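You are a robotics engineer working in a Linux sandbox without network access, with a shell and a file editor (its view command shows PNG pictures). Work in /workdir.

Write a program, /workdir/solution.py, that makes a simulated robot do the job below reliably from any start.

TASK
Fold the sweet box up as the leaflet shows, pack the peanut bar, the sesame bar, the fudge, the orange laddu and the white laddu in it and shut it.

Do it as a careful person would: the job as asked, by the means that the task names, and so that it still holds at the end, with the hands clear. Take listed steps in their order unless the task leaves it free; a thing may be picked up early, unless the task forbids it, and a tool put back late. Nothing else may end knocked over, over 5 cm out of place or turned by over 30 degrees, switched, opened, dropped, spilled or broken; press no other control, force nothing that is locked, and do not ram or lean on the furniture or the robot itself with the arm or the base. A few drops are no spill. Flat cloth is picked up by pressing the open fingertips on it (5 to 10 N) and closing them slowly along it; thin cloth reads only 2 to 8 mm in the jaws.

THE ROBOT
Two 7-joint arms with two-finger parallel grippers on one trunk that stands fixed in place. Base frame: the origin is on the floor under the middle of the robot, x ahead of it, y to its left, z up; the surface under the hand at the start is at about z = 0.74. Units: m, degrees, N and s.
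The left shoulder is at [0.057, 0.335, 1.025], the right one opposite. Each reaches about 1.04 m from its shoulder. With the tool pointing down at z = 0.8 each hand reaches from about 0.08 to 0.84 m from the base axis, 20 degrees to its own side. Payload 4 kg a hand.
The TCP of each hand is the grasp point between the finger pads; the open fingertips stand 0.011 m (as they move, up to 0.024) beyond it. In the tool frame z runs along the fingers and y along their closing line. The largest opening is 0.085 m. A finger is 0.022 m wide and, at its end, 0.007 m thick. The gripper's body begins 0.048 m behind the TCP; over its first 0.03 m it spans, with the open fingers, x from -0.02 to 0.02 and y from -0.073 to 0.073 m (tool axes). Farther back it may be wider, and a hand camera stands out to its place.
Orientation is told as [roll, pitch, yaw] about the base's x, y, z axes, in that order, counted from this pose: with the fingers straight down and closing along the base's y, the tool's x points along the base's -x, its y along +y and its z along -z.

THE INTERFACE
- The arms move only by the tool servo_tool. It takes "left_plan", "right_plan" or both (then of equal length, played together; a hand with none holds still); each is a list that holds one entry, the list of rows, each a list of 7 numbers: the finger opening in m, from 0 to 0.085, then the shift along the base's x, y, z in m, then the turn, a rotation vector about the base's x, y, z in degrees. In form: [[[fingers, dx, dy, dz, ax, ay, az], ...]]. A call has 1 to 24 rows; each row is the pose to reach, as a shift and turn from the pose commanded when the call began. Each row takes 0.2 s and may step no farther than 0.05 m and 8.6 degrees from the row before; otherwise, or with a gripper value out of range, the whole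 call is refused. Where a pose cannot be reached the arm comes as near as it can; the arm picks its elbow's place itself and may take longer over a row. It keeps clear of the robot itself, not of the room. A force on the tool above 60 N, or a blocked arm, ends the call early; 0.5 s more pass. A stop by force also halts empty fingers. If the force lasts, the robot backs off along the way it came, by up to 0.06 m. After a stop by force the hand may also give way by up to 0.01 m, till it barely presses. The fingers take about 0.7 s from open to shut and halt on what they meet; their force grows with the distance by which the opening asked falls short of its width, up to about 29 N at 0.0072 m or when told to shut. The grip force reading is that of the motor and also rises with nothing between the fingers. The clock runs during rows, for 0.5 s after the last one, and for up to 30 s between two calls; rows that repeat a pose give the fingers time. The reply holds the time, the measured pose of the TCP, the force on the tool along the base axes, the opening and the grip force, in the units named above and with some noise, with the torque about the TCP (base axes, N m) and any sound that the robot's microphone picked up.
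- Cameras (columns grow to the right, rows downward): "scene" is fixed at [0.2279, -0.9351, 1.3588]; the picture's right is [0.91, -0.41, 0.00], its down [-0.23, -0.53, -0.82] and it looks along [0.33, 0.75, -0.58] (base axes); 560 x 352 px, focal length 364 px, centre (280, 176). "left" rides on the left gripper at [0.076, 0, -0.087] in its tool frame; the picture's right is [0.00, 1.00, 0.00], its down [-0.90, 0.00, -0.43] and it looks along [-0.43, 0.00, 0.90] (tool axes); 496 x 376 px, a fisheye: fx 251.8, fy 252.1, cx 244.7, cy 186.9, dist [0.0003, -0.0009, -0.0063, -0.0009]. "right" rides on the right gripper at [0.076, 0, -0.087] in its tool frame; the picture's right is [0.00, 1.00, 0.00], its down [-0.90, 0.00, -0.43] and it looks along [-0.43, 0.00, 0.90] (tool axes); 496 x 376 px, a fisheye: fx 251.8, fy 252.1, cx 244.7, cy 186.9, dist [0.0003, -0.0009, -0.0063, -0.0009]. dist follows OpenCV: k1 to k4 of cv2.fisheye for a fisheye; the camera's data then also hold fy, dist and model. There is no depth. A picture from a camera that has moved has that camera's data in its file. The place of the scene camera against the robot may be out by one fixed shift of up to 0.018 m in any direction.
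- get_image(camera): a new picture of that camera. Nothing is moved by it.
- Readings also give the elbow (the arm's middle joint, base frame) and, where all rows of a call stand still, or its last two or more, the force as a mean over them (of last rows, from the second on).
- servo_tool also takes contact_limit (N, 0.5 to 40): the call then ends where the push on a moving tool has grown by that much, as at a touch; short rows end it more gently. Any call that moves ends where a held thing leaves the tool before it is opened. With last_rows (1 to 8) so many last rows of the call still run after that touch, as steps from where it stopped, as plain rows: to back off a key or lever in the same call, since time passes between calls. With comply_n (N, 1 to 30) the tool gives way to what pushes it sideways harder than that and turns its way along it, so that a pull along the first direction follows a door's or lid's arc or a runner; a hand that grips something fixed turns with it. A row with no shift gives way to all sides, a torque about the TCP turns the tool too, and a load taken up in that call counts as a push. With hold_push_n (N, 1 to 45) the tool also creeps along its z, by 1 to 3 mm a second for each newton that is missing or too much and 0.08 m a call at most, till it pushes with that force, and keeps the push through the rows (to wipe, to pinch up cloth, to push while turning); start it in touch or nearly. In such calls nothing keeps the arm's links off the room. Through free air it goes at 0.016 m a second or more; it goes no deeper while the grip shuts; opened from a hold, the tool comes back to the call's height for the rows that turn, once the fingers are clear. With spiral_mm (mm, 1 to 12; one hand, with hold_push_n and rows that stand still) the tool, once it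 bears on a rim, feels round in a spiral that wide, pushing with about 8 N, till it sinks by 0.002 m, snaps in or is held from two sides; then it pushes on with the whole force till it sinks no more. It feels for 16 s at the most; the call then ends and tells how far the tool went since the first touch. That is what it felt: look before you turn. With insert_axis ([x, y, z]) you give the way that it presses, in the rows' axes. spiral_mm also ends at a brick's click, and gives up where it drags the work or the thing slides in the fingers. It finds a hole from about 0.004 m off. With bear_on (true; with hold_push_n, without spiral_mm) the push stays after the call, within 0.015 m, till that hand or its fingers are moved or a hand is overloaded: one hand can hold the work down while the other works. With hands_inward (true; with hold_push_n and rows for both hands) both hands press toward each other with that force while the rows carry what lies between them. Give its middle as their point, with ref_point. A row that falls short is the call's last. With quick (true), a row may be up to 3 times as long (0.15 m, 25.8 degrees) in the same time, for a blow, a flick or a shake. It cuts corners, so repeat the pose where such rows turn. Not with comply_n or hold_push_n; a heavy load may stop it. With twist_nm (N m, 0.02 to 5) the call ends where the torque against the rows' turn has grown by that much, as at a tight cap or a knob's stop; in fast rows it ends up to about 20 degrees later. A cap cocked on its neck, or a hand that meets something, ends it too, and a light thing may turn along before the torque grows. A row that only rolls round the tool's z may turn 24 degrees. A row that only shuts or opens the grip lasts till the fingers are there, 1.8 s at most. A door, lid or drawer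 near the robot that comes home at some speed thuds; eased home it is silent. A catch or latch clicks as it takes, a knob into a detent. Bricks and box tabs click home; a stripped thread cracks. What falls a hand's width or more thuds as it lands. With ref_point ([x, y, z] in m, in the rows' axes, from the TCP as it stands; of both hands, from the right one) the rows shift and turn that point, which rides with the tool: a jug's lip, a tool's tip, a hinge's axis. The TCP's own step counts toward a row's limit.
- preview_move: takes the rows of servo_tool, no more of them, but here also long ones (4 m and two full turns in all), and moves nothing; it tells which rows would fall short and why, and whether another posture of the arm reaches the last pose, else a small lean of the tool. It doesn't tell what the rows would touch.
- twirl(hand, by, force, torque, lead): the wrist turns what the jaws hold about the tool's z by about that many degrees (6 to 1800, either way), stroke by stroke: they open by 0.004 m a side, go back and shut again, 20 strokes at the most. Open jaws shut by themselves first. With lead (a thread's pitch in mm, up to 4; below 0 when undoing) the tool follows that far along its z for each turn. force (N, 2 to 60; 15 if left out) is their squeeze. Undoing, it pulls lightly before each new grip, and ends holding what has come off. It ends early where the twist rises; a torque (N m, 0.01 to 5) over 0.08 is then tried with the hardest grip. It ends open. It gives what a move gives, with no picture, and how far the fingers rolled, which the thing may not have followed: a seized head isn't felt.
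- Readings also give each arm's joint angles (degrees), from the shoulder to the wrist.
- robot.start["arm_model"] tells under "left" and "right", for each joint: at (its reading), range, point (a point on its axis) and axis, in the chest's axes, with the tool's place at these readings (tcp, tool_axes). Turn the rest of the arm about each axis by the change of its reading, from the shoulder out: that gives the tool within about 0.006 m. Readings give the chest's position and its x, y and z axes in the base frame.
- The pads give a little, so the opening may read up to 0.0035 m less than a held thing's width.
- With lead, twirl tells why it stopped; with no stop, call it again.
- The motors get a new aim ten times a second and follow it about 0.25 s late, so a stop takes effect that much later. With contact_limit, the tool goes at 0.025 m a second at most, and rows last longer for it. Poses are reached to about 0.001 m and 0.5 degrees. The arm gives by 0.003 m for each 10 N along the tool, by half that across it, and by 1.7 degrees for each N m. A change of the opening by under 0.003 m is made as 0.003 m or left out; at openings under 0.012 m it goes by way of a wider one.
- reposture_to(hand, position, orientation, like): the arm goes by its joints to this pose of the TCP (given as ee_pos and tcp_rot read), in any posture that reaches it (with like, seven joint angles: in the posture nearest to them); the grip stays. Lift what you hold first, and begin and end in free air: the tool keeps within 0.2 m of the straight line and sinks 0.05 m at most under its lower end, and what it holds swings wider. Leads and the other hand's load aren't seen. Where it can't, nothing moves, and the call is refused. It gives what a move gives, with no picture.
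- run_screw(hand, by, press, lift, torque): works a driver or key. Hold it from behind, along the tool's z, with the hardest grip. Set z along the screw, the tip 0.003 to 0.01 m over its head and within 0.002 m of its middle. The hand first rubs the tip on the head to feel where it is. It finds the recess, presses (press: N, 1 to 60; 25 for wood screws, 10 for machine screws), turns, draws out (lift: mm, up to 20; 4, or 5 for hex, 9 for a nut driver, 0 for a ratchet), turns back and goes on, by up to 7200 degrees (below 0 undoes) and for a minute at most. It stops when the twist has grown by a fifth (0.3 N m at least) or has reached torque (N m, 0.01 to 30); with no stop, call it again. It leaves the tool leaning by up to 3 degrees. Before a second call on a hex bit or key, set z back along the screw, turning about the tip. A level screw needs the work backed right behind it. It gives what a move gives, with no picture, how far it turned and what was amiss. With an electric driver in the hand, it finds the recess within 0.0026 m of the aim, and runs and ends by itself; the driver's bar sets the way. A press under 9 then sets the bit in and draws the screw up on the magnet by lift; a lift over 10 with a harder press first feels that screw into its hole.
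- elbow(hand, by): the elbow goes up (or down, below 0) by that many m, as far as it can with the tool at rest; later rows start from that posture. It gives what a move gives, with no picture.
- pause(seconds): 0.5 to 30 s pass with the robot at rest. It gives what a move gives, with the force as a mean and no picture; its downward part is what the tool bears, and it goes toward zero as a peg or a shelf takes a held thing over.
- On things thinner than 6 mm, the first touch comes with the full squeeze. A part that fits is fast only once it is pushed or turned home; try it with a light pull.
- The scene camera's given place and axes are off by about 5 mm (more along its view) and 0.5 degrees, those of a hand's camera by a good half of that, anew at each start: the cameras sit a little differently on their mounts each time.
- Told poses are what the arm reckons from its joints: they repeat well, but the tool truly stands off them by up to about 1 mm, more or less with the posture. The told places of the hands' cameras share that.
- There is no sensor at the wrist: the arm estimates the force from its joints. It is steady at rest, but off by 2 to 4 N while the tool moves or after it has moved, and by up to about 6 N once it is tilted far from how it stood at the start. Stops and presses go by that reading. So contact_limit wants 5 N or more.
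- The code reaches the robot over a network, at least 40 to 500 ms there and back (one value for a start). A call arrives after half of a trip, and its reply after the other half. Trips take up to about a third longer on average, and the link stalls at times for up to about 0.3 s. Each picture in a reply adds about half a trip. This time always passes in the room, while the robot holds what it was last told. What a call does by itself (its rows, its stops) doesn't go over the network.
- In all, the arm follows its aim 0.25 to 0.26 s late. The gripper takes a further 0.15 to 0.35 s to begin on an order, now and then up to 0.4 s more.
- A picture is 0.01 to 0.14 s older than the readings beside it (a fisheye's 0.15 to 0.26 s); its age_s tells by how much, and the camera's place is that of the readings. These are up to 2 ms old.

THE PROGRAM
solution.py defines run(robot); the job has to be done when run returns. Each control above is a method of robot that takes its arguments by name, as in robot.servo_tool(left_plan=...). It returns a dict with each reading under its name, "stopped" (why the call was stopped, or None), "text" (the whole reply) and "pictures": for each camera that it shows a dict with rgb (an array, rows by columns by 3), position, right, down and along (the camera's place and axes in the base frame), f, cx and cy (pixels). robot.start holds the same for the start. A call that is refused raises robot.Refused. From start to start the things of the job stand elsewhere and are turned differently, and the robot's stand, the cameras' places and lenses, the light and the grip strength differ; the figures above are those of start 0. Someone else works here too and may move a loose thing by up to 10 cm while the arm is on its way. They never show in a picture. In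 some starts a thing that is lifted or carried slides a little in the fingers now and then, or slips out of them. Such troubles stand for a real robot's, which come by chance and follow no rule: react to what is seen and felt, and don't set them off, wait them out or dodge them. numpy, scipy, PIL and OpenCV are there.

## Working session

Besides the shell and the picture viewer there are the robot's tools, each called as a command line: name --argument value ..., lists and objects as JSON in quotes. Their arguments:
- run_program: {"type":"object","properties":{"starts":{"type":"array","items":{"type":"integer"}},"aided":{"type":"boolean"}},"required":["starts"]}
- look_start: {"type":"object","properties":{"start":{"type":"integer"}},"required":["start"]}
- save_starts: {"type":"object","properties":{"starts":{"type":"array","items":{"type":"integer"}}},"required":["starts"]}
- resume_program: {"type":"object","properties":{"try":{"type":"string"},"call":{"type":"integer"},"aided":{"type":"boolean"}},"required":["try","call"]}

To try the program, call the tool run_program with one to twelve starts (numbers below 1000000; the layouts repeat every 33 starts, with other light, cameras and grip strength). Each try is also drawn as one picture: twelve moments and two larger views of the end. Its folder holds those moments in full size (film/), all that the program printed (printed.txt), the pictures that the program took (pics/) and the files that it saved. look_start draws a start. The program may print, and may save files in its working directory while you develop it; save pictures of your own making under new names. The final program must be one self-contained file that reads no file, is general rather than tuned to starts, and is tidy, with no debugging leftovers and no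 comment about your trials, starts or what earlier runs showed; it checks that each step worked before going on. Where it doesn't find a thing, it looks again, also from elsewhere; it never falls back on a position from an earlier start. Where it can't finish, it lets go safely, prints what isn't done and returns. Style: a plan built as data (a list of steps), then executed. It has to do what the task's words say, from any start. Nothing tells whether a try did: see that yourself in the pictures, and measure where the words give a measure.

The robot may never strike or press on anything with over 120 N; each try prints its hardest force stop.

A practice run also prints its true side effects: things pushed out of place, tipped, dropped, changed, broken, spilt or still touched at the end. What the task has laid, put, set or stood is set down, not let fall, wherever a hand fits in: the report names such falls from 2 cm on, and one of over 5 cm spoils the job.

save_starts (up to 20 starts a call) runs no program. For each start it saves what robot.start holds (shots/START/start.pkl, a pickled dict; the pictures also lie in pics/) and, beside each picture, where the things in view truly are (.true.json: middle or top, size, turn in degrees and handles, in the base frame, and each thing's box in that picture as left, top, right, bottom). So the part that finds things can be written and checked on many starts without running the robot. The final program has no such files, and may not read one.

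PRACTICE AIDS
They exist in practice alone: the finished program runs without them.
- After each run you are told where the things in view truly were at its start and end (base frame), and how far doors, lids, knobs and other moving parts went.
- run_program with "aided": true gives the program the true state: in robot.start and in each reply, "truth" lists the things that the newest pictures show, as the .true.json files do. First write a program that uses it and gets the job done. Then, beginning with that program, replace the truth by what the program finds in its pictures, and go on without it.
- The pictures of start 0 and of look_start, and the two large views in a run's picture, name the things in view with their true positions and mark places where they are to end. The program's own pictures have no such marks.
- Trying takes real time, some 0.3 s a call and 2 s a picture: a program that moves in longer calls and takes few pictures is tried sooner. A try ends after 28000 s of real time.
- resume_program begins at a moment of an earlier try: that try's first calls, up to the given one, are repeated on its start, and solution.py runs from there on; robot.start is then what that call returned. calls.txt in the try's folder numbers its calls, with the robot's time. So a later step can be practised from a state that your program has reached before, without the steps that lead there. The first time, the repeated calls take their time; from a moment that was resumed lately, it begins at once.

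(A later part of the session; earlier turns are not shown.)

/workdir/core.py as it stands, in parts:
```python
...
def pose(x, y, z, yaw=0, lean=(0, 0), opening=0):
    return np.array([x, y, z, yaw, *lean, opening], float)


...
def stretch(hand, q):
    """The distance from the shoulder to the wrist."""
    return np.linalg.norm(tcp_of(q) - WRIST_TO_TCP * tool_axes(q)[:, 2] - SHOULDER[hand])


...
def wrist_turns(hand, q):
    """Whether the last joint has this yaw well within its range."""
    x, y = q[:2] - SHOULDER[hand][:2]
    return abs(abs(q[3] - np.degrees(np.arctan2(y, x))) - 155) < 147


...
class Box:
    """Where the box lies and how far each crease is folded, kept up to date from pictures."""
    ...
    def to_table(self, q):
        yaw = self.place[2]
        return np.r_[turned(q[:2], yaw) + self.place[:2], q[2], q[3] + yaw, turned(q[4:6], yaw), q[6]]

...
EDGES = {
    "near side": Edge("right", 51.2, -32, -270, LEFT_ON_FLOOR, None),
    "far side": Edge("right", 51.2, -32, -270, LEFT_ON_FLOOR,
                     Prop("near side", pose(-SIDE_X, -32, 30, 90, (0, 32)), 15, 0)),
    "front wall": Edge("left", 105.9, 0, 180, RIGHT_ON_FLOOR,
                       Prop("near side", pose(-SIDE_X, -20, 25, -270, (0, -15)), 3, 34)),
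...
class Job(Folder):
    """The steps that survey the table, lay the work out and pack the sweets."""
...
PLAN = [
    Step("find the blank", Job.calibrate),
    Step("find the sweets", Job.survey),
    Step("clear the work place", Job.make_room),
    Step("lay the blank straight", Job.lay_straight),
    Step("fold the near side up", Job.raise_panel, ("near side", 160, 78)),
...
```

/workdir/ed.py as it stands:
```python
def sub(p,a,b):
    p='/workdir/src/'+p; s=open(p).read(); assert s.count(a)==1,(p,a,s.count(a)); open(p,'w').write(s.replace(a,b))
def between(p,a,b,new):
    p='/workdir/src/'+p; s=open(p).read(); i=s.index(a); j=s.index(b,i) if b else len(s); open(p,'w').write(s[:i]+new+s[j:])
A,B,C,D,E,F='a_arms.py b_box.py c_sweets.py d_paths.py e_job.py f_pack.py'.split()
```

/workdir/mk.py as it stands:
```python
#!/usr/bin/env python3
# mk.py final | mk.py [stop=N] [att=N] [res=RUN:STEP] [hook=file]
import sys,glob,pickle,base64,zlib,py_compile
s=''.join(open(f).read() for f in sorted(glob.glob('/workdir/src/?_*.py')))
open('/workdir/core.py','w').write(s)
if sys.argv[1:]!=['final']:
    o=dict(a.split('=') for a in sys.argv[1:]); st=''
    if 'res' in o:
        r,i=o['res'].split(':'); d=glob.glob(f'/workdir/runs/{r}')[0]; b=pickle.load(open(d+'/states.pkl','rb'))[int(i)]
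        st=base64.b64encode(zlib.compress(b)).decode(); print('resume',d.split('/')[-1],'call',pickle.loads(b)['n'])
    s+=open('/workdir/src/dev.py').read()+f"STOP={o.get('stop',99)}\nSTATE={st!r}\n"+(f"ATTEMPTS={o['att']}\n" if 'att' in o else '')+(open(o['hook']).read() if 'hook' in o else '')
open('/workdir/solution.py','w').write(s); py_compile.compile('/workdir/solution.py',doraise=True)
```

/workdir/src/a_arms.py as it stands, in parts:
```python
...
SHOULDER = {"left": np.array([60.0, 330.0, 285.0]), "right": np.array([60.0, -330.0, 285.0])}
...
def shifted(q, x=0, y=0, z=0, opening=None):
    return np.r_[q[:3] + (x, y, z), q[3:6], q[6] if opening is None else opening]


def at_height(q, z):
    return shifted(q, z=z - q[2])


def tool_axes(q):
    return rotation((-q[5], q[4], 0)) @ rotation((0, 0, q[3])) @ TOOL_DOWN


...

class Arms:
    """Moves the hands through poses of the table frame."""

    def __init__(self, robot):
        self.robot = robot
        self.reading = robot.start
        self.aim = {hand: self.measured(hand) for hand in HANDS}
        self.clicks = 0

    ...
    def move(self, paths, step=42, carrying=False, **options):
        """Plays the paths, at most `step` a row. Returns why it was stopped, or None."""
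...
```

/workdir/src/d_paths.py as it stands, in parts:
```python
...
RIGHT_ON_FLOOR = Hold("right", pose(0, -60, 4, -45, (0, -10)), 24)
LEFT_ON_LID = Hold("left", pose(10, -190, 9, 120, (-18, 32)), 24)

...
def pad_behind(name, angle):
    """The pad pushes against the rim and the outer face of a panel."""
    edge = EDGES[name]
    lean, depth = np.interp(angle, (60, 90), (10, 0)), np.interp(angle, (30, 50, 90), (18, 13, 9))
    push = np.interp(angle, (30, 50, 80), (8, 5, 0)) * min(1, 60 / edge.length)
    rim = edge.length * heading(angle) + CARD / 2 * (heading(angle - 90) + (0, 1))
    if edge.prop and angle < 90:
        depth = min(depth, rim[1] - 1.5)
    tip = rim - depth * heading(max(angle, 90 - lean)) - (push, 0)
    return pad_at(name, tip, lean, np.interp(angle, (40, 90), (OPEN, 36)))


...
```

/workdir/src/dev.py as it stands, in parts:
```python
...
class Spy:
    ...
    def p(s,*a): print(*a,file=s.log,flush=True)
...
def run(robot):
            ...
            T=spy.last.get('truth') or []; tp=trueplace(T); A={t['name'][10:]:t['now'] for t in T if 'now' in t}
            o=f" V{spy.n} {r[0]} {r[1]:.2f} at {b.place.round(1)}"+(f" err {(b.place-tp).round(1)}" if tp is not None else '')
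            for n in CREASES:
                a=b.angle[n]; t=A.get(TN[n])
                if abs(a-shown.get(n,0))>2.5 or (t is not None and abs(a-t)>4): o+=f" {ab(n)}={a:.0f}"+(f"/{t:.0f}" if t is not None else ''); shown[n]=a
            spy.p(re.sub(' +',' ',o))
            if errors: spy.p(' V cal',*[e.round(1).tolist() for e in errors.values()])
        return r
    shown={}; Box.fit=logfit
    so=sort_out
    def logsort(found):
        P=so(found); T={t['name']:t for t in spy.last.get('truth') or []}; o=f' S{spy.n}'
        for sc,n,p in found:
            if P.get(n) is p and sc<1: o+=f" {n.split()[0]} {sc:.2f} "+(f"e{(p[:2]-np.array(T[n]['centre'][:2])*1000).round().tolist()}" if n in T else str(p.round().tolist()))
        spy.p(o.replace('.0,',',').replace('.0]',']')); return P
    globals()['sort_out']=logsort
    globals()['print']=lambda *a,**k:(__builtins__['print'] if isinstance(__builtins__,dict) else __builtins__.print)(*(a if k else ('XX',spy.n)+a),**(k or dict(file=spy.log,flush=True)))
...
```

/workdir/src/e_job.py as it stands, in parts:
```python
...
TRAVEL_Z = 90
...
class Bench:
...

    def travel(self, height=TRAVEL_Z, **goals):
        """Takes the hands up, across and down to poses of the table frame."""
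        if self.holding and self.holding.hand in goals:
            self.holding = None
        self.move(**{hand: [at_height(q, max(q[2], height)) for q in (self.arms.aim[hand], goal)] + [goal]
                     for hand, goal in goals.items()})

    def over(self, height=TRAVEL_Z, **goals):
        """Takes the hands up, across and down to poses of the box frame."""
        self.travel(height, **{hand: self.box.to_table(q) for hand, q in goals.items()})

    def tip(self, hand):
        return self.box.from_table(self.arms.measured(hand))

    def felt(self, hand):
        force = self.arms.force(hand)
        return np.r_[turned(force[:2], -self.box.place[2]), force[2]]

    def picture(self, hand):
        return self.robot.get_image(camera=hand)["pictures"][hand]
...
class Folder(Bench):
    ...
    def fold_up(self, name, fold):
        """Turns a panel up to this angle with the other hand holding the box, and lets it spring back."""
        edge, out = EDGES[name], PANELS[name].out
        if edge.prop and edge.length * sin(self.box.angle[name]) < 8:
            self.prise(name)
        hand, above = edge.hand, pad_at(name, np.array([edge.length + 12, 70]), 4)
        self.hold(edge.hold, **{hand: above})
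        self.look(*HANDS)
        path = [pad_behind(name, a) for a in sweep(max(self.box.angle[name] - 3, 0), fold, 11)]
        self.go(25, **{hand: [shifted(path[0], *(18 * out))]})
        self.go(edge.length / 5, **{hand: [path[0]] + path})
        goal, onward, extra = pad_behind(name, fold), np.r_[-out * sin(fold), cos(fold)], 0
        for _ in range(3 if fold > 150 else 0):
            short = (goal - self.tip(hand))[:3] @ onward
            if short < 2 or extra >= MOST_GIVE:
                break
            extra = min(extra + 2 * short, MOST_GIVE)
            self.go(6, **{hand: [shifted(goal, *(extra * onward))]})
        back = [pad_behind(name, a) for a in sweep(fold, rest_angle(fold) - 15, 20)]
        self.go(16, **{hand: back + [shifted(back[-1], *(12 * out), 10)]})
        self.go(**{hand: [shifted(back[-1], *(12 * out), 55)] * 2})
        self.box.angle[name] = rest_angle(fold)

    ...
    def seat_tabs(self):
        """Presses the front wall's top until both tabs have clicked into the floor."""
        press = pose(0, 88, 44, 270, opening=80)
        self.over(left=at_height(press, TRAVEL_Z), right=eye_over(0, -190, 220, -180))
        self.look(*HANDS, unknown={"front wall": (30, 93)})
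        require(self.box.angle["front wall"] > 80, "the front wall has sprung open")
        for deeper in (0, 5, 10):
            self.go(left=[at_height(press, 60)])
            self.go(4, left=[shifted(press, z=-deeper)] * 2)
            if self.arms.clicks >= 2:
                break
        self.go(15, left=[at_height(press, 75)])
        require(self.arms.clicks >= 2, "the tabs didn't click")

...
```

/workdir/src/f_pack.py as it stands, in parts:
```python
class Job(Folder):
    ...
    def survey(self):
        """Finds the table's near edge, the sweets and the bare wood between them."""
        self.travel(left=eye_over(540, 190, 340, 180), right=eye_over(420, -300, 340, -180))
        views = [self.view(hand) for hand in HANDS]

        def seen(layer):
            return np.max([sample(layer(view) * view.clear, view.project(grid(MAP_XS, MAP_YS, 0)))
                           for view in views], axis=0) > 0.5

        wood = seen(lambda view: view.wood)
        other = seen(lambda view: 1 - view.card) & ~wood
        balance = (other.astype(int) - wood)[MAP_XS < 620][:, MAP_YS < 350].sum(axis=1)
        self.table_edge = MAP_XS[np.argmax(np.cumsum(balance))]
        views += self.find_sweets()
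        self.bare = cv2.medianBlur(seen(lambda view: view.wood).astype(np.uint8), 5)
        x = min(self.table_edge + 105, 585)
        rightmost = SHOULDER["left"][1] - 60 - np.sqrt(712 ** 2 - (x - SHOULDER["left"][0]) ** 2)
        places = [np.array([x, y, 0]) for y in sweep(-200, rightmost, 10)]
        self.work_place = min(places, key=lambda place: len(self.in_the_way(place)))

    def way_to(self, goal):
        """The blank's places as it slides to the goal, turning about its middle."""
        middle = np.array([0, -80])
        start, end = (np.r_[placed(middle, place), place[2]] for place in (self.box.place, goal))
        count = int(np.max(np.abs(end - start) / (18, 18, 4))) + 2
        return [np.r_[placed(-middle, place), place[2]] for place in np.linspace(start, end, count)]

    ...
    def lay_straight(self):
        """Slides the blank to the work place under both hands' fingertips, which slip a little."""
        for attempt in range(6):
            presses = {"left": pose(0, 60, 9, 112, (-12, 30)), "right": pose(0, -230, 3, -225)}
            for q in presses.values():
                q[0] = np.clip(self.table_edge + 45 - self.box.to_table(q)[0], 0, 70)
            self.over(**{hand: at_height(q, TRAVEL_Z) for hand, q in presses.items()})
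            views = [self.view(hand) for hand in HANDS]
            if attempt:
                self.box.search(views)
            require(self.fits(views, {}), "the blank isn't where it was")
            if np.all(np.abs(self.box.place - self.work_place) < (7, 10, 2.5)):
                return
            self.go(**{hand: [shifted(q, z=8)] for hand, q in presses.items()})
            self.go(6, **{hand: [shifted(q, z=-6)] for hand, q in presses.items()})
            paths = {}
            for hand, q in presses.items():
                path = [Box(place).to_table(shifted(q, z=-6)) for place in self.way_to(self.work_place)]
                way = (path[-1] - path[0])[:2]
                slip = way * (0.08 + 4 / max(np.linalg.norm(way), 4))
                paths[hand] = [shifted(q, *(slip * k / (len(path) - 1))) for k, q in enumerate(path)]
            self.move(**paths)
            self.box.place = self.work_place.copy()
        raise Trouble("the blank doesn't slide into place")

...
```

run_program --starts '[0,2]' --aided true

```text
start 0: the program ran to its end; ended at 63 s after 47 calls; force stops 1, the hardest at 67 N; side effects: none; picture: runs/037_start0/film.png
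truly, at the start (base frame, m): sweet box middle [0.576, -0.261, 0.741], turned -168.0 degrees; peanut bar middle [0.748, 0.195, 0.75], turned -121.0 degrees; sweet box inside top [0.576, -0.262, 0.743], turned -168.0 degrees; sesame bar middle [0.549, 0.277, 0.75], turned 161.0 degrees; fudge middle [0.521, 0.137, 0.751], turned 123.0 degrees; orange laddu middle [0.523, 0.026, 0.756], turned -5.0 degrees; white laddu middle [0.687, 0.113, 0.756], turned 163.0 degrees; sweet box front wall middle [0.551, -0.141, 0.741], turned to -0.0 degrees (shut 90.0, open 0.0); sweet box right front ear middle [0.437, -0.165, 0.741], turned to -0.0 degrees (shut 90.0, open 0.0); sweet box wall top middle [0.545, -0.113, 0.741], turned to -0.0 degrees (shut 90.0, open 0.0); sweet box right side middle [0.461, -0.285, 0.741], turned to 0.0 degrees (shut 90.0, open 0.0); sweet box inner wall middle [0.539, -0.085, 0.741], turned to 0.0 degrees (shut 90.0, open 0.0); sweet box left front ear middle [0.666, -0.117, 0.741], turned to -0.0 degrees (shut 90.0, open 0.0); sweet box left side middle [0.691, -0.237, 0.741], turned to 0.0 degrees (shut 90.0, open 0.0); sweet box back wall middle [0.601, -0.38, 0.741], turned to -0.0 degrees (shut 90.0, open 0.0); sweet box right back ear middle [0.486, -0.404, 0.741], turned to 0.0 degrees (shut 90.0, open 0.0)
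truly, at the end (base frame, m): sweet box middle [0.48, -0.227, 0.742], turned -178.0 degrees; peanut bar middle [0.748, 0.195, 0.75], turned -121.0 degrees; sweet box inside top [0.48, -0.229, 0.743], turned -178.0 degrees; sesame bar middle [0.549, 0.277, 0.75], turned 161.0 degrees; orange laddu middle [0.523, 0.026, 0.756], turned -5.0 degrees; white laddu middle [0.687, 0.113, 0.756], turned 163.0 degrees; sweet box right side middle [0.386, -0.231, 0.767], turned to 83.4 degrees (shut 90.0, open 0.0); sweet box front wall middle [0.475, -0.105, 0.742], turned to 0.0 degrees (shut 90.0, open 0.0); sweet box right back ear middle [0.373, -0.347, 0.765], turned to -37.5 degrees (shut 90.0, open 0.0); sweet box back wall middle [0.485, -0.349, 0.741], turned to -0.0 degrees (shut 90.0, open 0.0); sweet box wall top middle [0.474, -0.076, 0.742], turned to 0.0 degrees (shut 90.0, open 0.0); sweet box right front ear middle [0.363, -0.115, 0.765], turned to -37.5 degrees (shut 90.0, open 0.0); sweet box left side middle [0.597, -0.222, 0.742], turned to 0.1 degrees (shut 90.0, open 0.0); sweet box inner wall middle [0.473, -0.048, 0.742], turned to 0.0 degrees (shut 90.0, open 0.0); sweet box left front ear middle [0.592, -0.1, 0.742], turned to 0.0 degrees (shut 90.0, open 0.0); sweet box left back ear middle [0.602, -0.344, 0.742], turned to 0.0 degrees (shut 90.0, open 0.0)
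truly, parts that move: sweet box front wall turns from 90 (shut) to 0 (open) degrees: -0 at the start, -0 to -0 on the way, 0 at the end; sweet box right front ear turns from 90 (shut) to 0 (open) degrees: -0 at the start, -78.7 to -0 on the way, -37.5 at the end; sweet box wall top turns from 90 (shut) to 0 (open) degrees: -0 at the start, -0 to -0 on the way, 0 at the end; sweet box right side turns from 90 (shut) to 0 (open) degrees: 0 at the start, 0 to 161.3 on the way, 83.4 at the end; sweet box inner wall turns from 90 (shut) to 0 (open) degrees: 0 at the start, 0 to 0 on the way, 0 at the end; sweet box left front ear turns from 90 (shut) to 0 (open) degrees: -0 at the start, -0 to -0 on the way, 0 at the end; sweet box left side turns from 90 (shut) to 0 (open) degrees: 0 at the start, 0 to 0.1 on the way, 0.1 at the end; sweet box back wall turns from 90 (shut) to 0 (open) degrees: -0 at the start, -0 to -0 on the way, -0 at the end

start 2: the program ran to its end; ended at 126 s after 62 calls; force stops 1, the hardest at 68 N; side effects: none; picture: runs/037_start2/film.png
truly, at the start (base frame, m): sweet box middle [0.699, 0.042, 0.741], turned 146.0 degrees; peanut bar middle [0.701, 0.398, 0.75], turned 28.0 degrees; sweet box inside top [0.698, 0.04, 0.743], turned 146.0 degrees; sesame bar middle [0.572, 0.317, 0.75], turned 32.0 degrees; fudge middle [0.706, 0.286, 0.751], turned 118.0 degrees; orange laddu middle [0.493, -0.027, 0.756], turned 18.0 degrees; white laddu middle [0.469, 0.102, 0.756], turned 9.0 degrees; sweet box lid middle [0.565, -0.157, 0.741], turned to 0.0 degrees (shut 90.0, open 0.0); sweet box right lid wing middle [0.475, -0.1, 0.741], turned to 0.0 degrees (shut 90.0, open 0.0); sweet box lid flap middle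 [0.502, -0.25, 0.741], turned to 0.0 degrees (shut 90.0, open 0.0); sweet box back wall middle [0.631, -0.06, 0.741], turned to -0.0 degrees (shut 90.0, open 0.0); sweet box right back ear middle [0.534, 0.006, 0.741], turned to 0.0 degrees (shut 90.0, open 0.0); sweet box left lid wing middle [0.652, -0.219, 0.741], turned to 0.0 degrees (shut 90.0, open 0.0); sweet box left back ear middle [0.728, -0.125, 0.741], turned to 0.0 degrees (shut 90.0, open 0.0); sweet box right front ear middle [0.671, 0.209, 0.741], turned to -0.0 degrees (shut 90.0, open 0.0); sweet box right side middle [0.602, 0.107, 0.741], turned to 0.0 degrees (shut 90.0, open 0.0)
truly, at the end (base frame, m): sweet box middle [0.523, -0.199, 0.742], turned -180.0 degrees; sweet box inside top [0.523, -0.201, 0.743], turned -180.0 degrees; sesame bar middle [0.572, 0.317, 0.75], turned 32.0 degrees; fudge middle [0.706, 0.286, 0.751], turned 118.0 degrees; orange laddu middle [0.512, 0.161, 0.756], turned 27.0 degrees; white laddu middle [0.469, 0.102, 0.756], turned 9.0 degrees; sweet box right side middle [0.429, -0.199, 0.767], turned to 84.1 degrees (shut 90.0, open 0.0); sweet box front wall middle [0.522, -0.077, 0.742], turned to 0.0 degrees (shut 90.0, open 0.0); sweet box right back ear middle [0.412, -0.315, 0.765], turned to -37.0 degrees (shut 90.0, open 0.0); sweet box back wall middle [0.523, -0.321, 0.742], turned to 0.0 degrees (shut 90.0, open 0.0); sweet box right front ear middle [0.411, -0.083, 0.765], turned to -37.0 degrees (shut 90.0, open 0.0); sweet box wall top middle [0.522, -0.048, 0.742], turned to -0.0 degrees (shut 90.0, open 0.0); sweet box left side middle [0.64, -0.199, 0.742], turned to 0.0 degrees (shut 90.0, open 0.0); sweet box inner wall middle [0.522, -0.019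, 0.742], turned to 0.0 degrees (shut 90.0, open 0.0); sweet box left front ear middle [0.639, -0.076, 0.742], turned to 0.0 degrees (shut 90.0, open 0.0); sweet box left back ear middle [0.64, -0.32, 0.742], turned to 0.0 degrees (shut 90.0, open 0.0)
truly, parts that move: sweet box lid turns from 90 (shut) to 0 (open) degrees: 0 at the start, 0 to 0 on the way, 0 at the end; sweet box right lid wing turns from 90 (shut) to 0 (open) degrees: 0 at the start, 0 to 0.2 on the way, 0.2 at the end; sweet box lid flap turns from 90 (shut) to 0 (open) degrees: 0 at the start, 0 to 0.3 on the way, 0.3 at the end; sweet box back wall turns from 90 (shut) to 0 (open) degrees: -0 at the start, -0 to -0 on the way, 0 at the end; sweet box right back ear turns from 90 (shut) to 0 (open) degrees: 0 at the start, -76.8 to 0.1 on the way, -37 at the end; sweet box left lid wing turns from 90 (shut) to 0 (open) degrees: 0 at the start, 0 to 0.1 on the way, 0.1 at the end; sweet box left back ear turns from 90 (shut) to 0 (open) degrees: 0 at the start, 0 to 0 on the way, 0 at the end; sweet box right front ear turns from 90 (shut) to 0 (open) degrees: -0 at the start, -76.8 to -0 on the way, -37 at the end
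```

```bash
cd /workdir && ./lg 2 3
```

```text
03/07:56
## 037_start0
== 3 lay the blank straight (call 18, t 23)
V21 311 0.81 at [ 575.8 -260.2 11.9] err [-0.2 0.5 -0.1]
23 lay_straight:14 L0,59,8 fl(-1 3 7) R0,-230,3 fr(-3 0 8)
24 lay_straight:21 L-83,113,8 fl(1 -2 8) R-147,-170,3 fr(4 -3 8)
V27 315 0.85 at [ 484.5 -234. 2.9] err [-0.5 0.3 -0. ]
29 lay_straight:14 L0,59,8 fl(-2 2 8) R0,-230,2 fr(-2 0 10)
30 lay_straight:21 L-3,66,9 fl(1 -2 4) R-17,-224,3 fr(5 -2 8)
V33 334 0.88 at [ 479.1 -228.4 1.1] err [-0.2 0.2 0.2]
== 4 fold the near side up (call 33, t 43)
V38 199 0.61 at [ 480. -227.7 1. ] err [-0.2 1.9 -0.1]
!J 39 right [ 13.  37.  -2. 141. -24.  -9. -80.]
39 fold_up:9 fl(1 -1 20) R-106,-32,-7 w85.0 g2 fr(2 -1 9)
40 fold_up:10 fl(2 0 19) R-38,-31,24 w38.3 g6 fr(-6 0 19) *ns143 *nfe-15 *nbe-15
41 fold_up:17 fl(2 0 19) R-32,-31,14 w38.9 g6 fr(-5 0 27) *ns161 *nfe-79 *nbe-79
42 fold_up:19 fl(2 0 20) R-93,-32,51 *ns84 *nfe-38 *nbe-38
43 fold_up:20 fl(2 0 20) R-93,-32,96
V45 236 0.73 at [ 482.7 -228.4 2.2] err [0.1 1. 0.1] ns=83/83 nfe=-37/-38 nbe=-38/-38
== 5 fold the far side up (call 45, t 60)
!! 46 stopped in row 8 (right hand): the force on the tool passed its limit at 67 N (the readings are from after the stop) (hand on the other arm); the commanded pose is now th
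XX 46 fold the far side up: a move was stopped: stopped in row 8 (right hand): the force on the tool passed its limit at 67 N (the readings are from after the stop) (hand on the other arm); the commanded pose is now the measured one
XX FAILED
## 037_start2
!! reposture [-28.1, 34.2, -65.3, 84.8, 31.1, 80.9, 141.6] None
== 3 lay the blank straight (call 27, t 68)
V30 332 0.83 at [699.5 42.7 -33.9] err [0.5 0.7 0.1]
32 lay_straight:14 L1,60,9 fl(-4 -2 9) R0,-230,2 fr(0 -1 9)
33 lay_straight:21 L-56,-283,9 fl(1 4 6) R118,-519,2 fr(-2 2 10)
V36 353 0.83 at [ 526.3 -191.3 -6.4] err [-0.7 0.6 0.2]
38 lay_straight:14 L0,60,9 fl(-4 1 10) R0,-230,2 fr(-4 0 13)
39 lay_straight:21 L-21,47,9 fl(2 -1 6) R15,-240,2 fr(-4 2 12)
V42 348 0.82 at [ 519.7 -200.2 -2.3] err [-0.4 0.5 0.1]
44 lay_straight:14 L0,59,9 fl(-2 2 9) R0,-230,2 fr(-3 -1 10)
45 lay_straight:21 L-11,59,9 fl(4 0 8) R0,-230,2 fr(-2 1 10)
V48 353 0.84 at [ 517.8 -200.4 -1.7] err [-0.5 0.6 0.3]
== 4 fold the near side up (call 48, t 100)
V53 178 0.53 at [ 519.5 -199.9 -2.2] err [ 0.5 1.9 -0.3]
54 fold_up:9 fl(1 -1 19) R-105,-32,-7 w85.0 g2 fr(1 -2 9)
55 fold_up:10 fl(3 0 19) R-37,-31,24 w37.6 g5 fr(-7 -2 16) *ns141 *nfe-12 *nbe-11
56 fold_up:17 fl(3 0 18) R-31,-30,13 w38.0 g5 fr(-5 0 21) *ns161 *nfe-77 *nbe-77
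57 fold_up:19 fl(3 0 19) R-92,-32,51 *ns84 *nfe-37 *nbe-37
58 fold_up:20 fl(3 0 19) R-93,-32,96
V60 242 0.75 at [ 524.9 -198.8 -0.1] err [-0.3 2.2 -0.1] ns=83/84 nfe=-38/-37 nbe=-33/-37
== 5 fold the far side up (call 60, t 121)
61 prise:13 L-21,17,96 fl(-3 -5 -2) R-41,-34,102 fr(-6 -4 -2)
!! 61 stopped in row 8 (left hand): the force on the tool passed its limit at 68 N (the readings are from after the stop) (hand on the other arm); the commanded pose is now the
XX 61 fold the far side up: a move was stopped: stopped in row 8 (left hand): the force on the tool passed its limit at 68 N (the readings are from after the stop) (hand on the other arm); the commanded pose is now the measured one
XX FAILED
```

```bash
cd /workdir
python3 - <<'X'
from ed import *
sub(A,'''class Arms:''','''def hand_balls(q):
    """Balls that cover the fingers, the camera and the wrist: their centres and radii."""
    half = q[6] / 2
    balls = [(0, 0, back, radius) for back, radius in ((100, 38), (140, 45), (190, 47), (240, 47), (290, 50), (335, 60))]
    for x, y, back, radius in ((0, half + 3, 8, 12), (0, half + 3, 28, 12), (0, half + 16, 52, 16),
                               (0, 30 + 0.66 * half, 75, 18), (0, 45, 100, 20), (80, 25, 115, 28)):
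        balls += [(x, y, back, radius), (x, -y, back, radius)]
    balls = np.array(balls)
    return balls[:, :3] * (1, 1, -1) @ tool_axes(q).T + q[:3], balls[:, 3]


def gap_between(left, right):
    (a, a_radii), (b, b_radii) = hand_balls(left), hand_balls(right)
    return np.min(np.linalg.norm(a[:, None] - b, axis=2) - a_radii[:, None] - b_radii)


class Arms:''')
between(E,'    def travel(','    def over(','''    def travel(self, height=TRAVEL_Z, **goals):
        """Takes the hands up, across and down to poses of the table frame, round each other if need be."""
        if self.holding and self.holding.hand in goals:
            self.holding = None
        aim = self.arms.aim
        enough = min(25, gap_between(**aim), gap_between(**{**aim, **goals})) - 3
        routes = []
        for aside in (0, 60, 120, 200):
            paths = {}
            for hand, goal in goals.items():
                up, down = (at_height(q, max(q[2], height)) for q in (aim[hand], goal))
                detour = [shifted(q, y=aside * np.sign(SHOULDER[hand][1])) for q in (up, down) if aside]
                paths[hand] = [up, *detour, down, goal]
            routes.append((min(gap_between(**{**aim, **row}) for row in self.arms.rows(paths, 20)), paths))
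            if routes[-1][0] >= enough:
                break
        self.move(**max(routes, key=lambda route: route[0])[1])

''')
sub(D,"np.interp(angle, (60, 90), (10, 0)), np.interp(angle, (30, 50, 90), (18, 13, 9))","np.interp(angle, (60, 90), (11, 0)), np.interp(angle, (50, 90), (14, 9))")
sub(E,"[shifted(path[0], *(18 * out))]","[shifted(path[0], *(15 * out))]")
sub(F,"< (7, 10, 2.5))","< (13, 12, 4.5))")
sub(F,"self.table_edge + 105","self.table_edge + 108")
sub(F,'''            paths = {}
            for hand, q in presses.items():
                path = [Box(place).to_table(shifted(q, z=-6)) for place in self.way_to(self.work_place)]''','''            paths, overturn = {}, (0, 0, 0.15 * (self.work_place - self.box.place)[2])
            for hand, q in presses.items():
                path = [Box(place).to_table(shifted(q, z=-6)) for place in self.way_to(self.work_place + overturn)]''')
sub('dev.py',"""    shown={};""","""    rows0=Arms.rows
    def rows(a,paths,step):
        R=rows0(a,paths,step)
        if sys._getframe(1).f_code.co_name=='move':
            g=min(gap_between(**{**a.aim,**r}) for r in R)
            if g<8: spy.p(f'!G {spy.n+1} gap {g:.0f}')
        return R
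    Arms.rows=rows
    shown={};""")
X
./mk.py att=1 res=037_start0:5
```

```text
resume 037_start0 call 45
```

```bash
cd /workdir && cat > dry.py <<'E'
import core,sys,pickle,numpy as np
from core import *
core.require=lambda *a:None
class R: start=pickle.load(open('shots/0/start.pkl','rb')); Refused=KeyError
W={}
def move(a,paths,step=42,carrying=False,**o):
    f=sys._getframe(1)
    while f.f_code.co_name in ('move','go','travel','over'): f=f.f_back
    k=(cur,f"{f.f_code.co_name}:{f.f_lineno-f.f_code.co_firstlineno}"); rows=a.rows(paths,step); T[0]+=len(rows)*.2+.9
    w=W.setdefault(k,dict(gap=99,Lmin=999,Lmax=0,Rmin=999,Rmax=0,Lturn=0,Rturn=0))
    for r in rows:
        w['gap']=min(w['gap'],gap_between(**{**a.aim,**r}))
        for h,q in r.items():
            H=h[0].upper(); s=stretch(h,q); w[H+'min']=min(w[H+'min'],s); w[H+'max']=max(w[H+'max'],s); w[H+'turn']|=not wrist_turns(h,q)
    a.aim.update(rows[-1])
Arms.move=move
for x,y,ahead in ((482,-200,40),(482,-260,-10),(585,-200,40),(595,-215,-10)):
    j=Job(R); T=[0]; j.arms.measured=lambda h,o=None:j.arms.aim[h]; j.arms.force=lambda h:np.array([0,0,23.])
    def look(*h,unknown=None):
        for n in unknown or ():
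            if n in EDGES and j.box.angle[n]==0: j.box.angle[n]=15
            if 'ear' in n and j.box.angle[n]==0: j.box.angle[n]=-38
    j.look=look; j.box.place=np.array([x,y,0.]); j.work_place=j.box.place.copy(); j.table_edge=x-108; j.sweets={'fudge':np.array([x,ahead+22,0.])}; j.arms.clicks=2
    j.arms.aim={'left':j.box.to_table(pose(0,60,90,112,(-12,30))),'right':j.box.to_table(pose(0,-230,90,-225))}
    for i,s in list(enumerate(PLAN))[4:]:
        cur=i
        if 'pack' not in s.what and 'check' not in s.what: s.action(j,*s.arguments)
print('time',T)
for k,w in W.items():
    bad={a:round(b) for a,b in w.items() if (a=='gap' and b<12) or ('min' in a and b<262) or ('max' in a and b>720) or ('turn' in a and b)}
    if bad: print(k,bad)
E
python3 dry.py
```

```text
time [317.20000000000005]
(4, 'fold_up:9') {'Rmin': 259}
(4, 'fold_up:10') {'gap': 8}
(4, 'fold_up:19') {'gap': 8}
(5, 'prise:13') {'Rmax': 731}
(5, 'prise:18') {'Rmax': 727}
(5, 'fold_up:10') {'gap': 8}
(5, 'fold_up:19') {'gap': 8}
(6, 'turn_ear:7') {'gap': 10}
(7, 'hold:4') {'Lmax': 733}
(7, 'turn_ear:6') {'Lmax': 730}
(8, 'fold_up:10') {'Lmax': 724}
(8, 'fold_up:19') {'Lmax': 724}
(10, 'seat_tabs:3') {'Lturn': 1}
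(10, 'seat_tabs:7') {'Lturn': 1}
(10, 'seat_tabs:8') {'Lturn': 1}
(10, 'seat_tabs:11') {'Lturn': 1}
(11, 'hold:6') {'Lturn': 1}
(14, 'fold_up:10') {'gap': 4}
(14, 'fold_up:19') {'gap': 4}
(15, 'prise:13') {'Rmax': 728}
(23, 'shut_lid:8') {'Rmax': 722}
(23, 'shut_lid:28') {'gap': -4}
(23, 'shut_lid:30') {'gap': 2}
```

```bash
cd /workdir && python3 - <<'X'
from ed import *
sub(D,"pose(10, -190, 9, 120","pose(10, -180, 9, 120")
sub(E,"pose(0, 88, 44, 270, opening=80)","pose(0, 88, 44, 90, opening=80)")
X
./mk.py att=1
```

```text
(no output)
```

run_program --starts '[0,19]' --aided true

```text
start 0: the program ran to its end; ended at 117 s after 88 calls; force stops 0; side effects: wj box is still touched; picture: runs/038_start0/film.png
truly, at the start (base frame, m): sweet box middle [0.576, -0.261, 0.741], turned -168.0 degrees; peanut bar middle [0.748, 0.195, 0.75], turned -121.0 degrees; sweet box inside top [0.576, -0.262, 0.743], turned -168.0 degrees; sesame bar middle [0.549, 0.277, 0.75], turned 161.0 degrees; fudge middle [0.521, 0.137, 0.751], turned 123.0 degrees; orange laddu middle [0.523, 0.026, 0.756], turned -5.0 degrees; white laddu middle [0.687, 0.113, 0.756], turned 163.0 degrees; sweet box front wall middle [0.551, -0.141, 0.741], turned to -0.0 degrees (shut 90.0, open 0.0); sweet box right front ear middle [0.437, -0.165, 0.741], turned to -0.0 degrees (shut 90.0, open 0.0); sweet box wall top middle [0.545, -0.113, 0.741], turned to -0.0 degrees (shut 90.0, open 0.0); sweet box right side middle [0.461, -0.285, 0.741], turned to 0.0 degrees (shut 90.0, open 0.0); sweet box inner wall middle [0.539, -0.085, 0.741], turned to 0.0 degrees (shut 90.0, open 0.0); sweet box left front ear middle [0.666, -0.117, 0.741], turned to -0.0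 degrees (shut 90.0, open 0.0); sweet box left side middle [0.691, -0.237, 0.741], turned to 0.0 degrees (shut 90.0, open 0.0); sweet box back wall middle [0.601, -0.38, 0.741], turned to -0.0 degrees (shut 90.0, open 0.0); sweet box right back ear middle [0.486, -0.404, 0.741], turned to 0.0 degrees (shut 90.0, open 0.0)
truly, at the end (base frame, m): sweet box middle [0.483, -0.228, 0.741], turned -179.0 degrees; peanut bar middle [0.748, 0.195, 0.75], turned -121.0 degrees; sweet box inside top [0.483, -0.229, 0.743], turned -179.0 degrees; white laddu middle [0.687, 0.113, 0.756], turned 163.0 degrees; sweet box front wall middle [0.481, -0.105, 0.742], turned to 0.3 degrees (shut 90.0, open 0.0); sweet box wall top middle [0.481, -0.076, 0.742], turned to 0.0 degrees (shut 90.0, open 0.0); sweet box right side middle [0.389, -0.229, 0.767], turned to 83.8 degrees (shut 90.0, open 0.0); sweet box left side middle [0.6, -0.226, 0.742], turned to 0.8 degrees (shut 90.0, open 0.0); sweet box inner wall middle [0.481, -0.048, 0.742], turned to -0.0 degrees (shut 90.0, open 0.0); sweet box right front ear middle [0.37, -0.112, 0.765], turned to -35.7 degrees (shut 90.0, open 0.0); sweet box left front ear middle [0.598, -0.104, 0.742], turned to 0.4 degrees (shut 90.0, open 0.0); sweet box left back ear middle [0.601, -0.348, 0.742], turned to 0.3 degrees (shut 90.0, open 0.0); sweet box back wall middle [0.484, -0.35, 0.741], turned to 0.0 degrees (shut 90.0, open 0.0); sweet box right back ear middle [0.376, -0.347, 0.765], turned to -29.7 degrees (shut 90.0, open 0.0); sweet box left lid wing middle [0.593, -0.469, 0.742], turned to 0.2 degrees (shut 90.0, open 0.0); sweet box lid middle [0.486, -0.467, 0.741], turned to -0.0 degrees (shut 90.0, open 0.0)
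truly, parts that move: sweet box front wall turns from 90 (shut) to 0 (open) degrees: -0 at the start, -0 to 0.8 on the way, 0.3 at the end; sweet box right front ear turns from 90 (shut) to 0 (open) degrees: -0 at the start, -78.4 to -0 on the way, -35.7 at the end; sweet box wall top turns from 90 (shut) to 0 (open) degrees: -0 at the start, -0 to -0 on the way, 0 at the end; sweet box right side turns from 90 (shut) to 0 (open) degrees: 0 at the start, 0 to 161.2 on the way, 83.8 at the end; sweet box inner wall turns from 90 (shut) to 0 (open) degrees: 0 at the start, 0 to 0 on the way, -0 at the end; sweet box left front ear turns from 90 (shut) to 0 (open) degrees: -0 at the start, -0 to 0.4 on the way, 0.4 at the end; sweet box left side turns from 90 (shut) to 0 (open) degrees: 0 at the start, 0 to 16.6 on the way, 0.8 at the end; sweet box back wall turns from 90 (shut) to 0 (open) degrees: -0 at the start, -1.3 to 0.2 on the way, 0 at the end

start 19: the program ran to its end; ended at 117 s after 88 calls; force stops 0; side effects: wj box is still touched; picture: runs/038_start19/film.png
truly, at the start (base frame, m): sweet box middle [0.613, -0.16, 0.741], turned 179.0 degrees; peanut bar middle [0.688, 0.139, 0.75], turned -86.0 degrees; sweet box inside top [0.613, -0.162, 0.743], turned 179.0 degrees; sesame bar middle [0.655, 0.297, 0.75], turned -92.0 degrees; fudge middle [0.493, 0.278, 0.751], turned 94.0 degrees; orange laddu middle [0.519, 0.138, 0.756], turned 178.0 degrees; white laddu middle [0.795, 0.105, 0.756], turned 117.0 degrees; sweet box right side middle [0.496, -0.158, 0.741], turned to 0.0 degrees (shut 90.0, open 0.0); sweet box right front ear middle [0.498, -0.036, 0.741], turned to -0.0 degrees (shut 90.0, open 0.0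); sweet box right back ear middle [0.495, -0.28, 0.741], turned to 0.0 degrees (shut 90.0, open 0.0); sweet box front wall middle [0.615, -0.038, 0.741], turned to -0.0 degrees (shut 90.0, open 0.0); sweet box wall top middle [0.615, -0.009, 0.741], turned to -0.0 degrees (shut 90.0, open 0.0); sweet box inner wall middle [0.616, 0.02, 0.741], turned to 0.0 degrees (shut 90.0, open 0.0); sweet box back wall middle [0.612, -0.282, 0.741], turned to -0.0 degrees (shut 90.0, open 0.0); sweet box left side middle [0.73, -0.162, 0.741], turned to 0.0 degrees (shut 90.0, open 0.0); sweet box left front ear middle [0.732, -0.039, 0.741], turned to -0.0 degrees (shut 90.0, open 0.0)
truly, at the end (base frame, m): sweet box middle [0.546, -0.198, 0.741], turned -177.0 degrees; peanut bar middle [0.688, 0.139, 0.75], turned -86.0 degrees; sweet box inside top [0.547, -0.199, 0.743], turned -177.0 degrees; orange laddu middle [0.519, 0.138, 0.756], turned 178.0 degrees; white laddu middle [0.795, 0.105, 0.756], turned 117.0 degrees; sweet box front wall middle [0.541, -0.075, 0.742], turned to 0.0 degrees (shut 90.0, open 0.0); sweet box wall top middle [0.539, -0.047, 0.742], turned to 0.0 degrees (shut 90.0, open 0.0); sweet box right side middle [0.448, -0.202, 0.766], turned to 75.0 degrees (shut 90.0, open 0.0); sweet box right front ear middle [0.437, -0.081, 0.765], turned to -11.7 degrees (shut 90.0, open 0.0); sweet box left side middle [0.664, -0.192, 0.741], turned to -0.0 degrees (shut 90.0, open 0.0); sweet box inner wall middle [0.538, -0.018, 0.742], turned to 0.0 degrees (shut 90.0, open 0.0); sweet box left front ear middle [0.658, -0.07, 0.742], turned to 0.1 degrees (shut 90.0, open 0.0); sweet box left back ear middle [0.669, -0.314, 0.742], turned to 0.2 degrees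 (shut 90.0, open 0.0); sweet box back wall middle [0.552, -0.32, 0.741], turned to 0.0 degrees (shut 90.0, open 0.0); sweet box right back ear middle [0.449, -0.323, 0.765], turned to -11.6 degrees (shut 90.0, open 0.0); sweet box left lid wing middle [0.665, -0.435, 0.742], turned to 0.0 degrees (shut 90.0, open 0.0)
truly, parts that move: sweet box right side turns from 90 (shut) to 0 (open) degrees: 0 at the start, 0 to 148.6 on the way, 75 at the end; sweet box right front ear turns from 90 (shut) to 0 (open) degrees: -0 at the start, -30.9 to -0 on the way, -11.7 at the end; sweet box right back ear turns from 90 (shut) to 0 (open) degrees: 0 at the start, -30.8 to 0 on the way, -11.6 at the end; sweet box front wall turns from 90 (shut) to 0 (open) degrees: -0 at the start, -0 to 0.1 on the way, 0 at the end; sweet box wall top turns from 90 (shut) to 0 (open) degrees: -0 at the start, -0 to -0 on the way, 0 at the end; sweet box inner wall turns from 90 (shut) to 0 (open) degrees: 0 at the start, 0 to 0 on the way, 0 at the end; sweet box back wall turns from 90 (shut) to 0 (open) degrees: -0 at the start, -0 to 0.1 on the way, 0 at the end; sweet box left side turns from 90 (shut) to 0 (open) degrees: 0 at the start, -0.1 to 0 on the way, -0 at the end
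```

```bash
cd /workdir && ./lg 2 5
```

```text
03/08:01
## 038_start0
== 5 fold the far side up (call 39, t 52)
V42 298 0.73 at [ 488.6 -230.2 2.5] err [-0.2 1. 0.1] ns=86/84 nfe=-39/-38
43 prise:15 L-93,-32,31 w3.2 g24
44 prise:17 L-102,-33,32 w3.2 g23 fl(-2 2 5) *ns71
45 prise:18 fl(-4 1 5) R97,-32,13 fr(5 -2 -1) *nbe-34
46 prise:19 L-100,-34,31 w3.6 g25 fl(-16 2 4) R89,-33,12 fr(16 -1 1) *ns90 *nbe-30 *fs17
47 prise:21 L-94,-32,31 w2.9 g24 fl(0 1 4) R113,-32,38 *ns86 *fs2
V51 233 0.62 at [ 488.4 -228.3 2.8] err [-0.8 1.1 0.2] nbe=-32/-30
V57 209 0.67 at [ 489.7 -229. 2.8] err [0.1 1.2 0.2]
58 fold_up:9 fl(-1 2 23) R108,-31,10
59 fold_up:10 fl(-5 5 25) R34,-32,18
60 fold_up:19 fl(-5 4 24) R91,-32,51
61 fold_up:20 fl(-5 4 24) R91,-31,96
V63 258 0.80 at [ 483.5 -228.6 0.9] err [-0.3 1.6 0.3]
V66 326 0.80 at [ 483. -226.8 0.9] err [-0.2 1.8 0.1]
67 prise:15 L-94,-32,30 w3.2 g24
68 prise:17 L-100,-33,29 w2.9 g24 fl(-2 2 3) *ns71 *nbe-34
69 prise:18 fl(-4 2 5) R97,-32,13 w85.0 g1 fr(6 -2 0) *nbe-31
70 prise:19 L-86,-32,31 w2.9 g24 fl(-3 1 6) R80,-32,8 *ns86
71 prise:21 L-94,-32,31 w2.9 g24 R113,-32,38
V75 232 0.62 at [ 483.1 -225.2 1.2] err [-0.3 1.6 0.1]
V81 214 0.67 at [ 483.6 -225.8 1.2] err [-0.2 1.8 0.1]
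82 fold_up:9 fl(-1 1 23) R108,-32,9
83 fold_up:10 fl(-2 2 24) R32,-32,13
84 fold_up:19 fl(-2 2 24) R91,-32,51
85 fold_up:20 fl(-2 2 24) R91,-32,97
V87 265 0.82 at [ 482.5 -226.1 0.9] err [-0.3 1.5 0.1]
XX 87 fold the far side up: the far side doesn't stay up
XX FAILED
## 038_start19
!! reposture [-27.6, 34.1, -64.7, 84.7, 31.0, 80.9, 141.7] None
== 5 fold the far side up (call 40, t 58)
V43 306 0.81 at [ 546. -197.1 2.6] err [-0.2 1.5 0.3]
44 prise:15 L-98,-32,29 w2.9 g27
45 prise:17 L-106,-32,28 w2.9 g26 fl(1 3 3) *ns61 *nfe-10 *nbe-9
47 prise:19 L-90,-31,30 w2.9 g26 fl(0 0 4) R81,-32,8 *ns76 *nbe-12
48 prise:21 L-99,-32,30 w2.9 g27 R113,-33,37
V52 258 0.77 at [ 544.7 -197.3 2.8] err [-1.7 1.5 0.2]
V57 227 0.75 at [ 546.7 -198.6 2.7] err [-0.5 1.2 0.2] nbe=-13
58 fold_up:9 fl(1 -1 19) R108,-33,10
59 fold_up:10 fl(2 -2 18) R34,-33,18
60 fold_up:19 fl(1 -2 18) R92,-32,51
61 fold_up:20 fl(1 -2 18) R92,-33,96
V63 280 0.83 at [ 546.4 -198.2 2.7] err [-0.8 1.6 0.2]
V66 290 0.79 at [ 545.3 -196.2 2.6] err [-0.7 1. 0.2]
67 prise:15 L-99,-32,30 w2.9 g26
68 prise:17 L-106,-32,28 w2.9 g27 fl(0 3 4) *ns61 *nbe-8
70 prise:19 L-90,-32,31 w2.9 g27 fl(0 -1 6) R80,-32,8 *ns75 *nbe-12
71 prise:21 L-99,-32,31 w2.9 g27 fl(2 2 3) R113,-33,38
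V75 259 0.77 at [ 545.5 -195.2 2.8] err [-0.5 1.6 0.1] ns=75/75
V81 234 0.76 at [ 545.8 -196.5 2.9] err [-0.6 1.1 0.2]
82 fold_up:9 fl(-2 3 24) R108,-32,10
83 fold_up:10 fl(-2 2 24) R32,-32,14
84 fold_up:19 fl(-2 3 24) R91,-32,52
85 fold_up:20 fl(-2 2 23) R91,-33,97
V87 279 0.83 at [ 545.7 -196. 2.9] err [-0.7 1.6 0.2]
XX 87 fold the far side up: the far side doesn't stay up
XX FAILED
```

```bash
cd /workdir; ./lg 038_start19 4 4; ./lg 038_start0 4 4; python3 -c "
import pickle
d=pickle.load(open('runs/038_start19/out.pkl','rb')); print([(i,p['n']) for i,p in enumerate(d['pics']) if p['step']==4])"; ls runs/038_start19/pics | grep png | sed -n '22,30p' | tr '\n' ' '
```

```text
03/08:01
## 038_start19
!! reposture [-27.6, 34.1, -64.7, 84.7, 31.0, 80.9, 141.7] None
== 4 fold the near side up (call 28, t 42)
V33 226 0.68 at [ 539.4 -199.7 -0.6] err [-0.4 2.3 -0. ]
34 fold_up:9 fl(0 0 20) R-106,-32,-5
35 fold_up:10 fl(3 2 20) R-35,-31,24 w37.6 g4 fr(-5 1 14) *ns139 *nfe-7 *nbe-7
36 fold_up:17 fl(3 2 19) R-31,-31,19 w38.9 g7 fr(-8 0 28) *ns149 *nfe-31 *nbe-31
37 fold_up:19 fl(3 2 20) R-93,-32,51 *ns76 *nfe-16 *nbe-16
38 fold_up:20 fl(3 2 20) R-93,-32,96
V40 270 0.82 at [ 546.7 -198.2 2.6] err [-1.7 1.4 0.5] ns=78/76 nfe=-14/-16 nbe=-15/-16
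XX 87 fold the far side up: the far side doesn't stay up
XX FAILED
03/08:01
## 038_start0
== 4 fold the near side up (call 27, t 36)
V32 196 0.61 at [ 486.7 -232.2 0.5] err [-0.1 2. -0.1]
33 fold_up:9 fl(-1 -1 20) R-106,-32,-5
34 fold_up:10 fl(2 0 19) R-37,-31,25 w37.6 g5 fr(-5 0 16) *ns142 *nfe-13 *nbe-13
35 fold_up:17 fl(2 0 19) R-30,-31,14 w38.0 g6 fr(-5 0 26) *ns161 *nfe-78 *nbe-78
36 fold_up:19 fl(2 1 20) R-93,-32,50 *ns84 *nfe-38 *nbe-38
37 fold_up:20 fl(2 1 19) R-93,-32,96
V39 230 0.77 at [ 490.9 -231.7 2.3] err [0.1 0.9 0. ] ns=83/84 nfe=-36/-38 nbe=-36/-38
XX 87 fold the far side up: the far side doesn't stay up
XX FAILED
[(16, 32), (17, 33), (18, 39), (19, 40)]
047_left.png 048_right.png 051_left.png 052_right.png 062_left.png 063_right.png 067_left.png 068_right.png 075_left.png 
```

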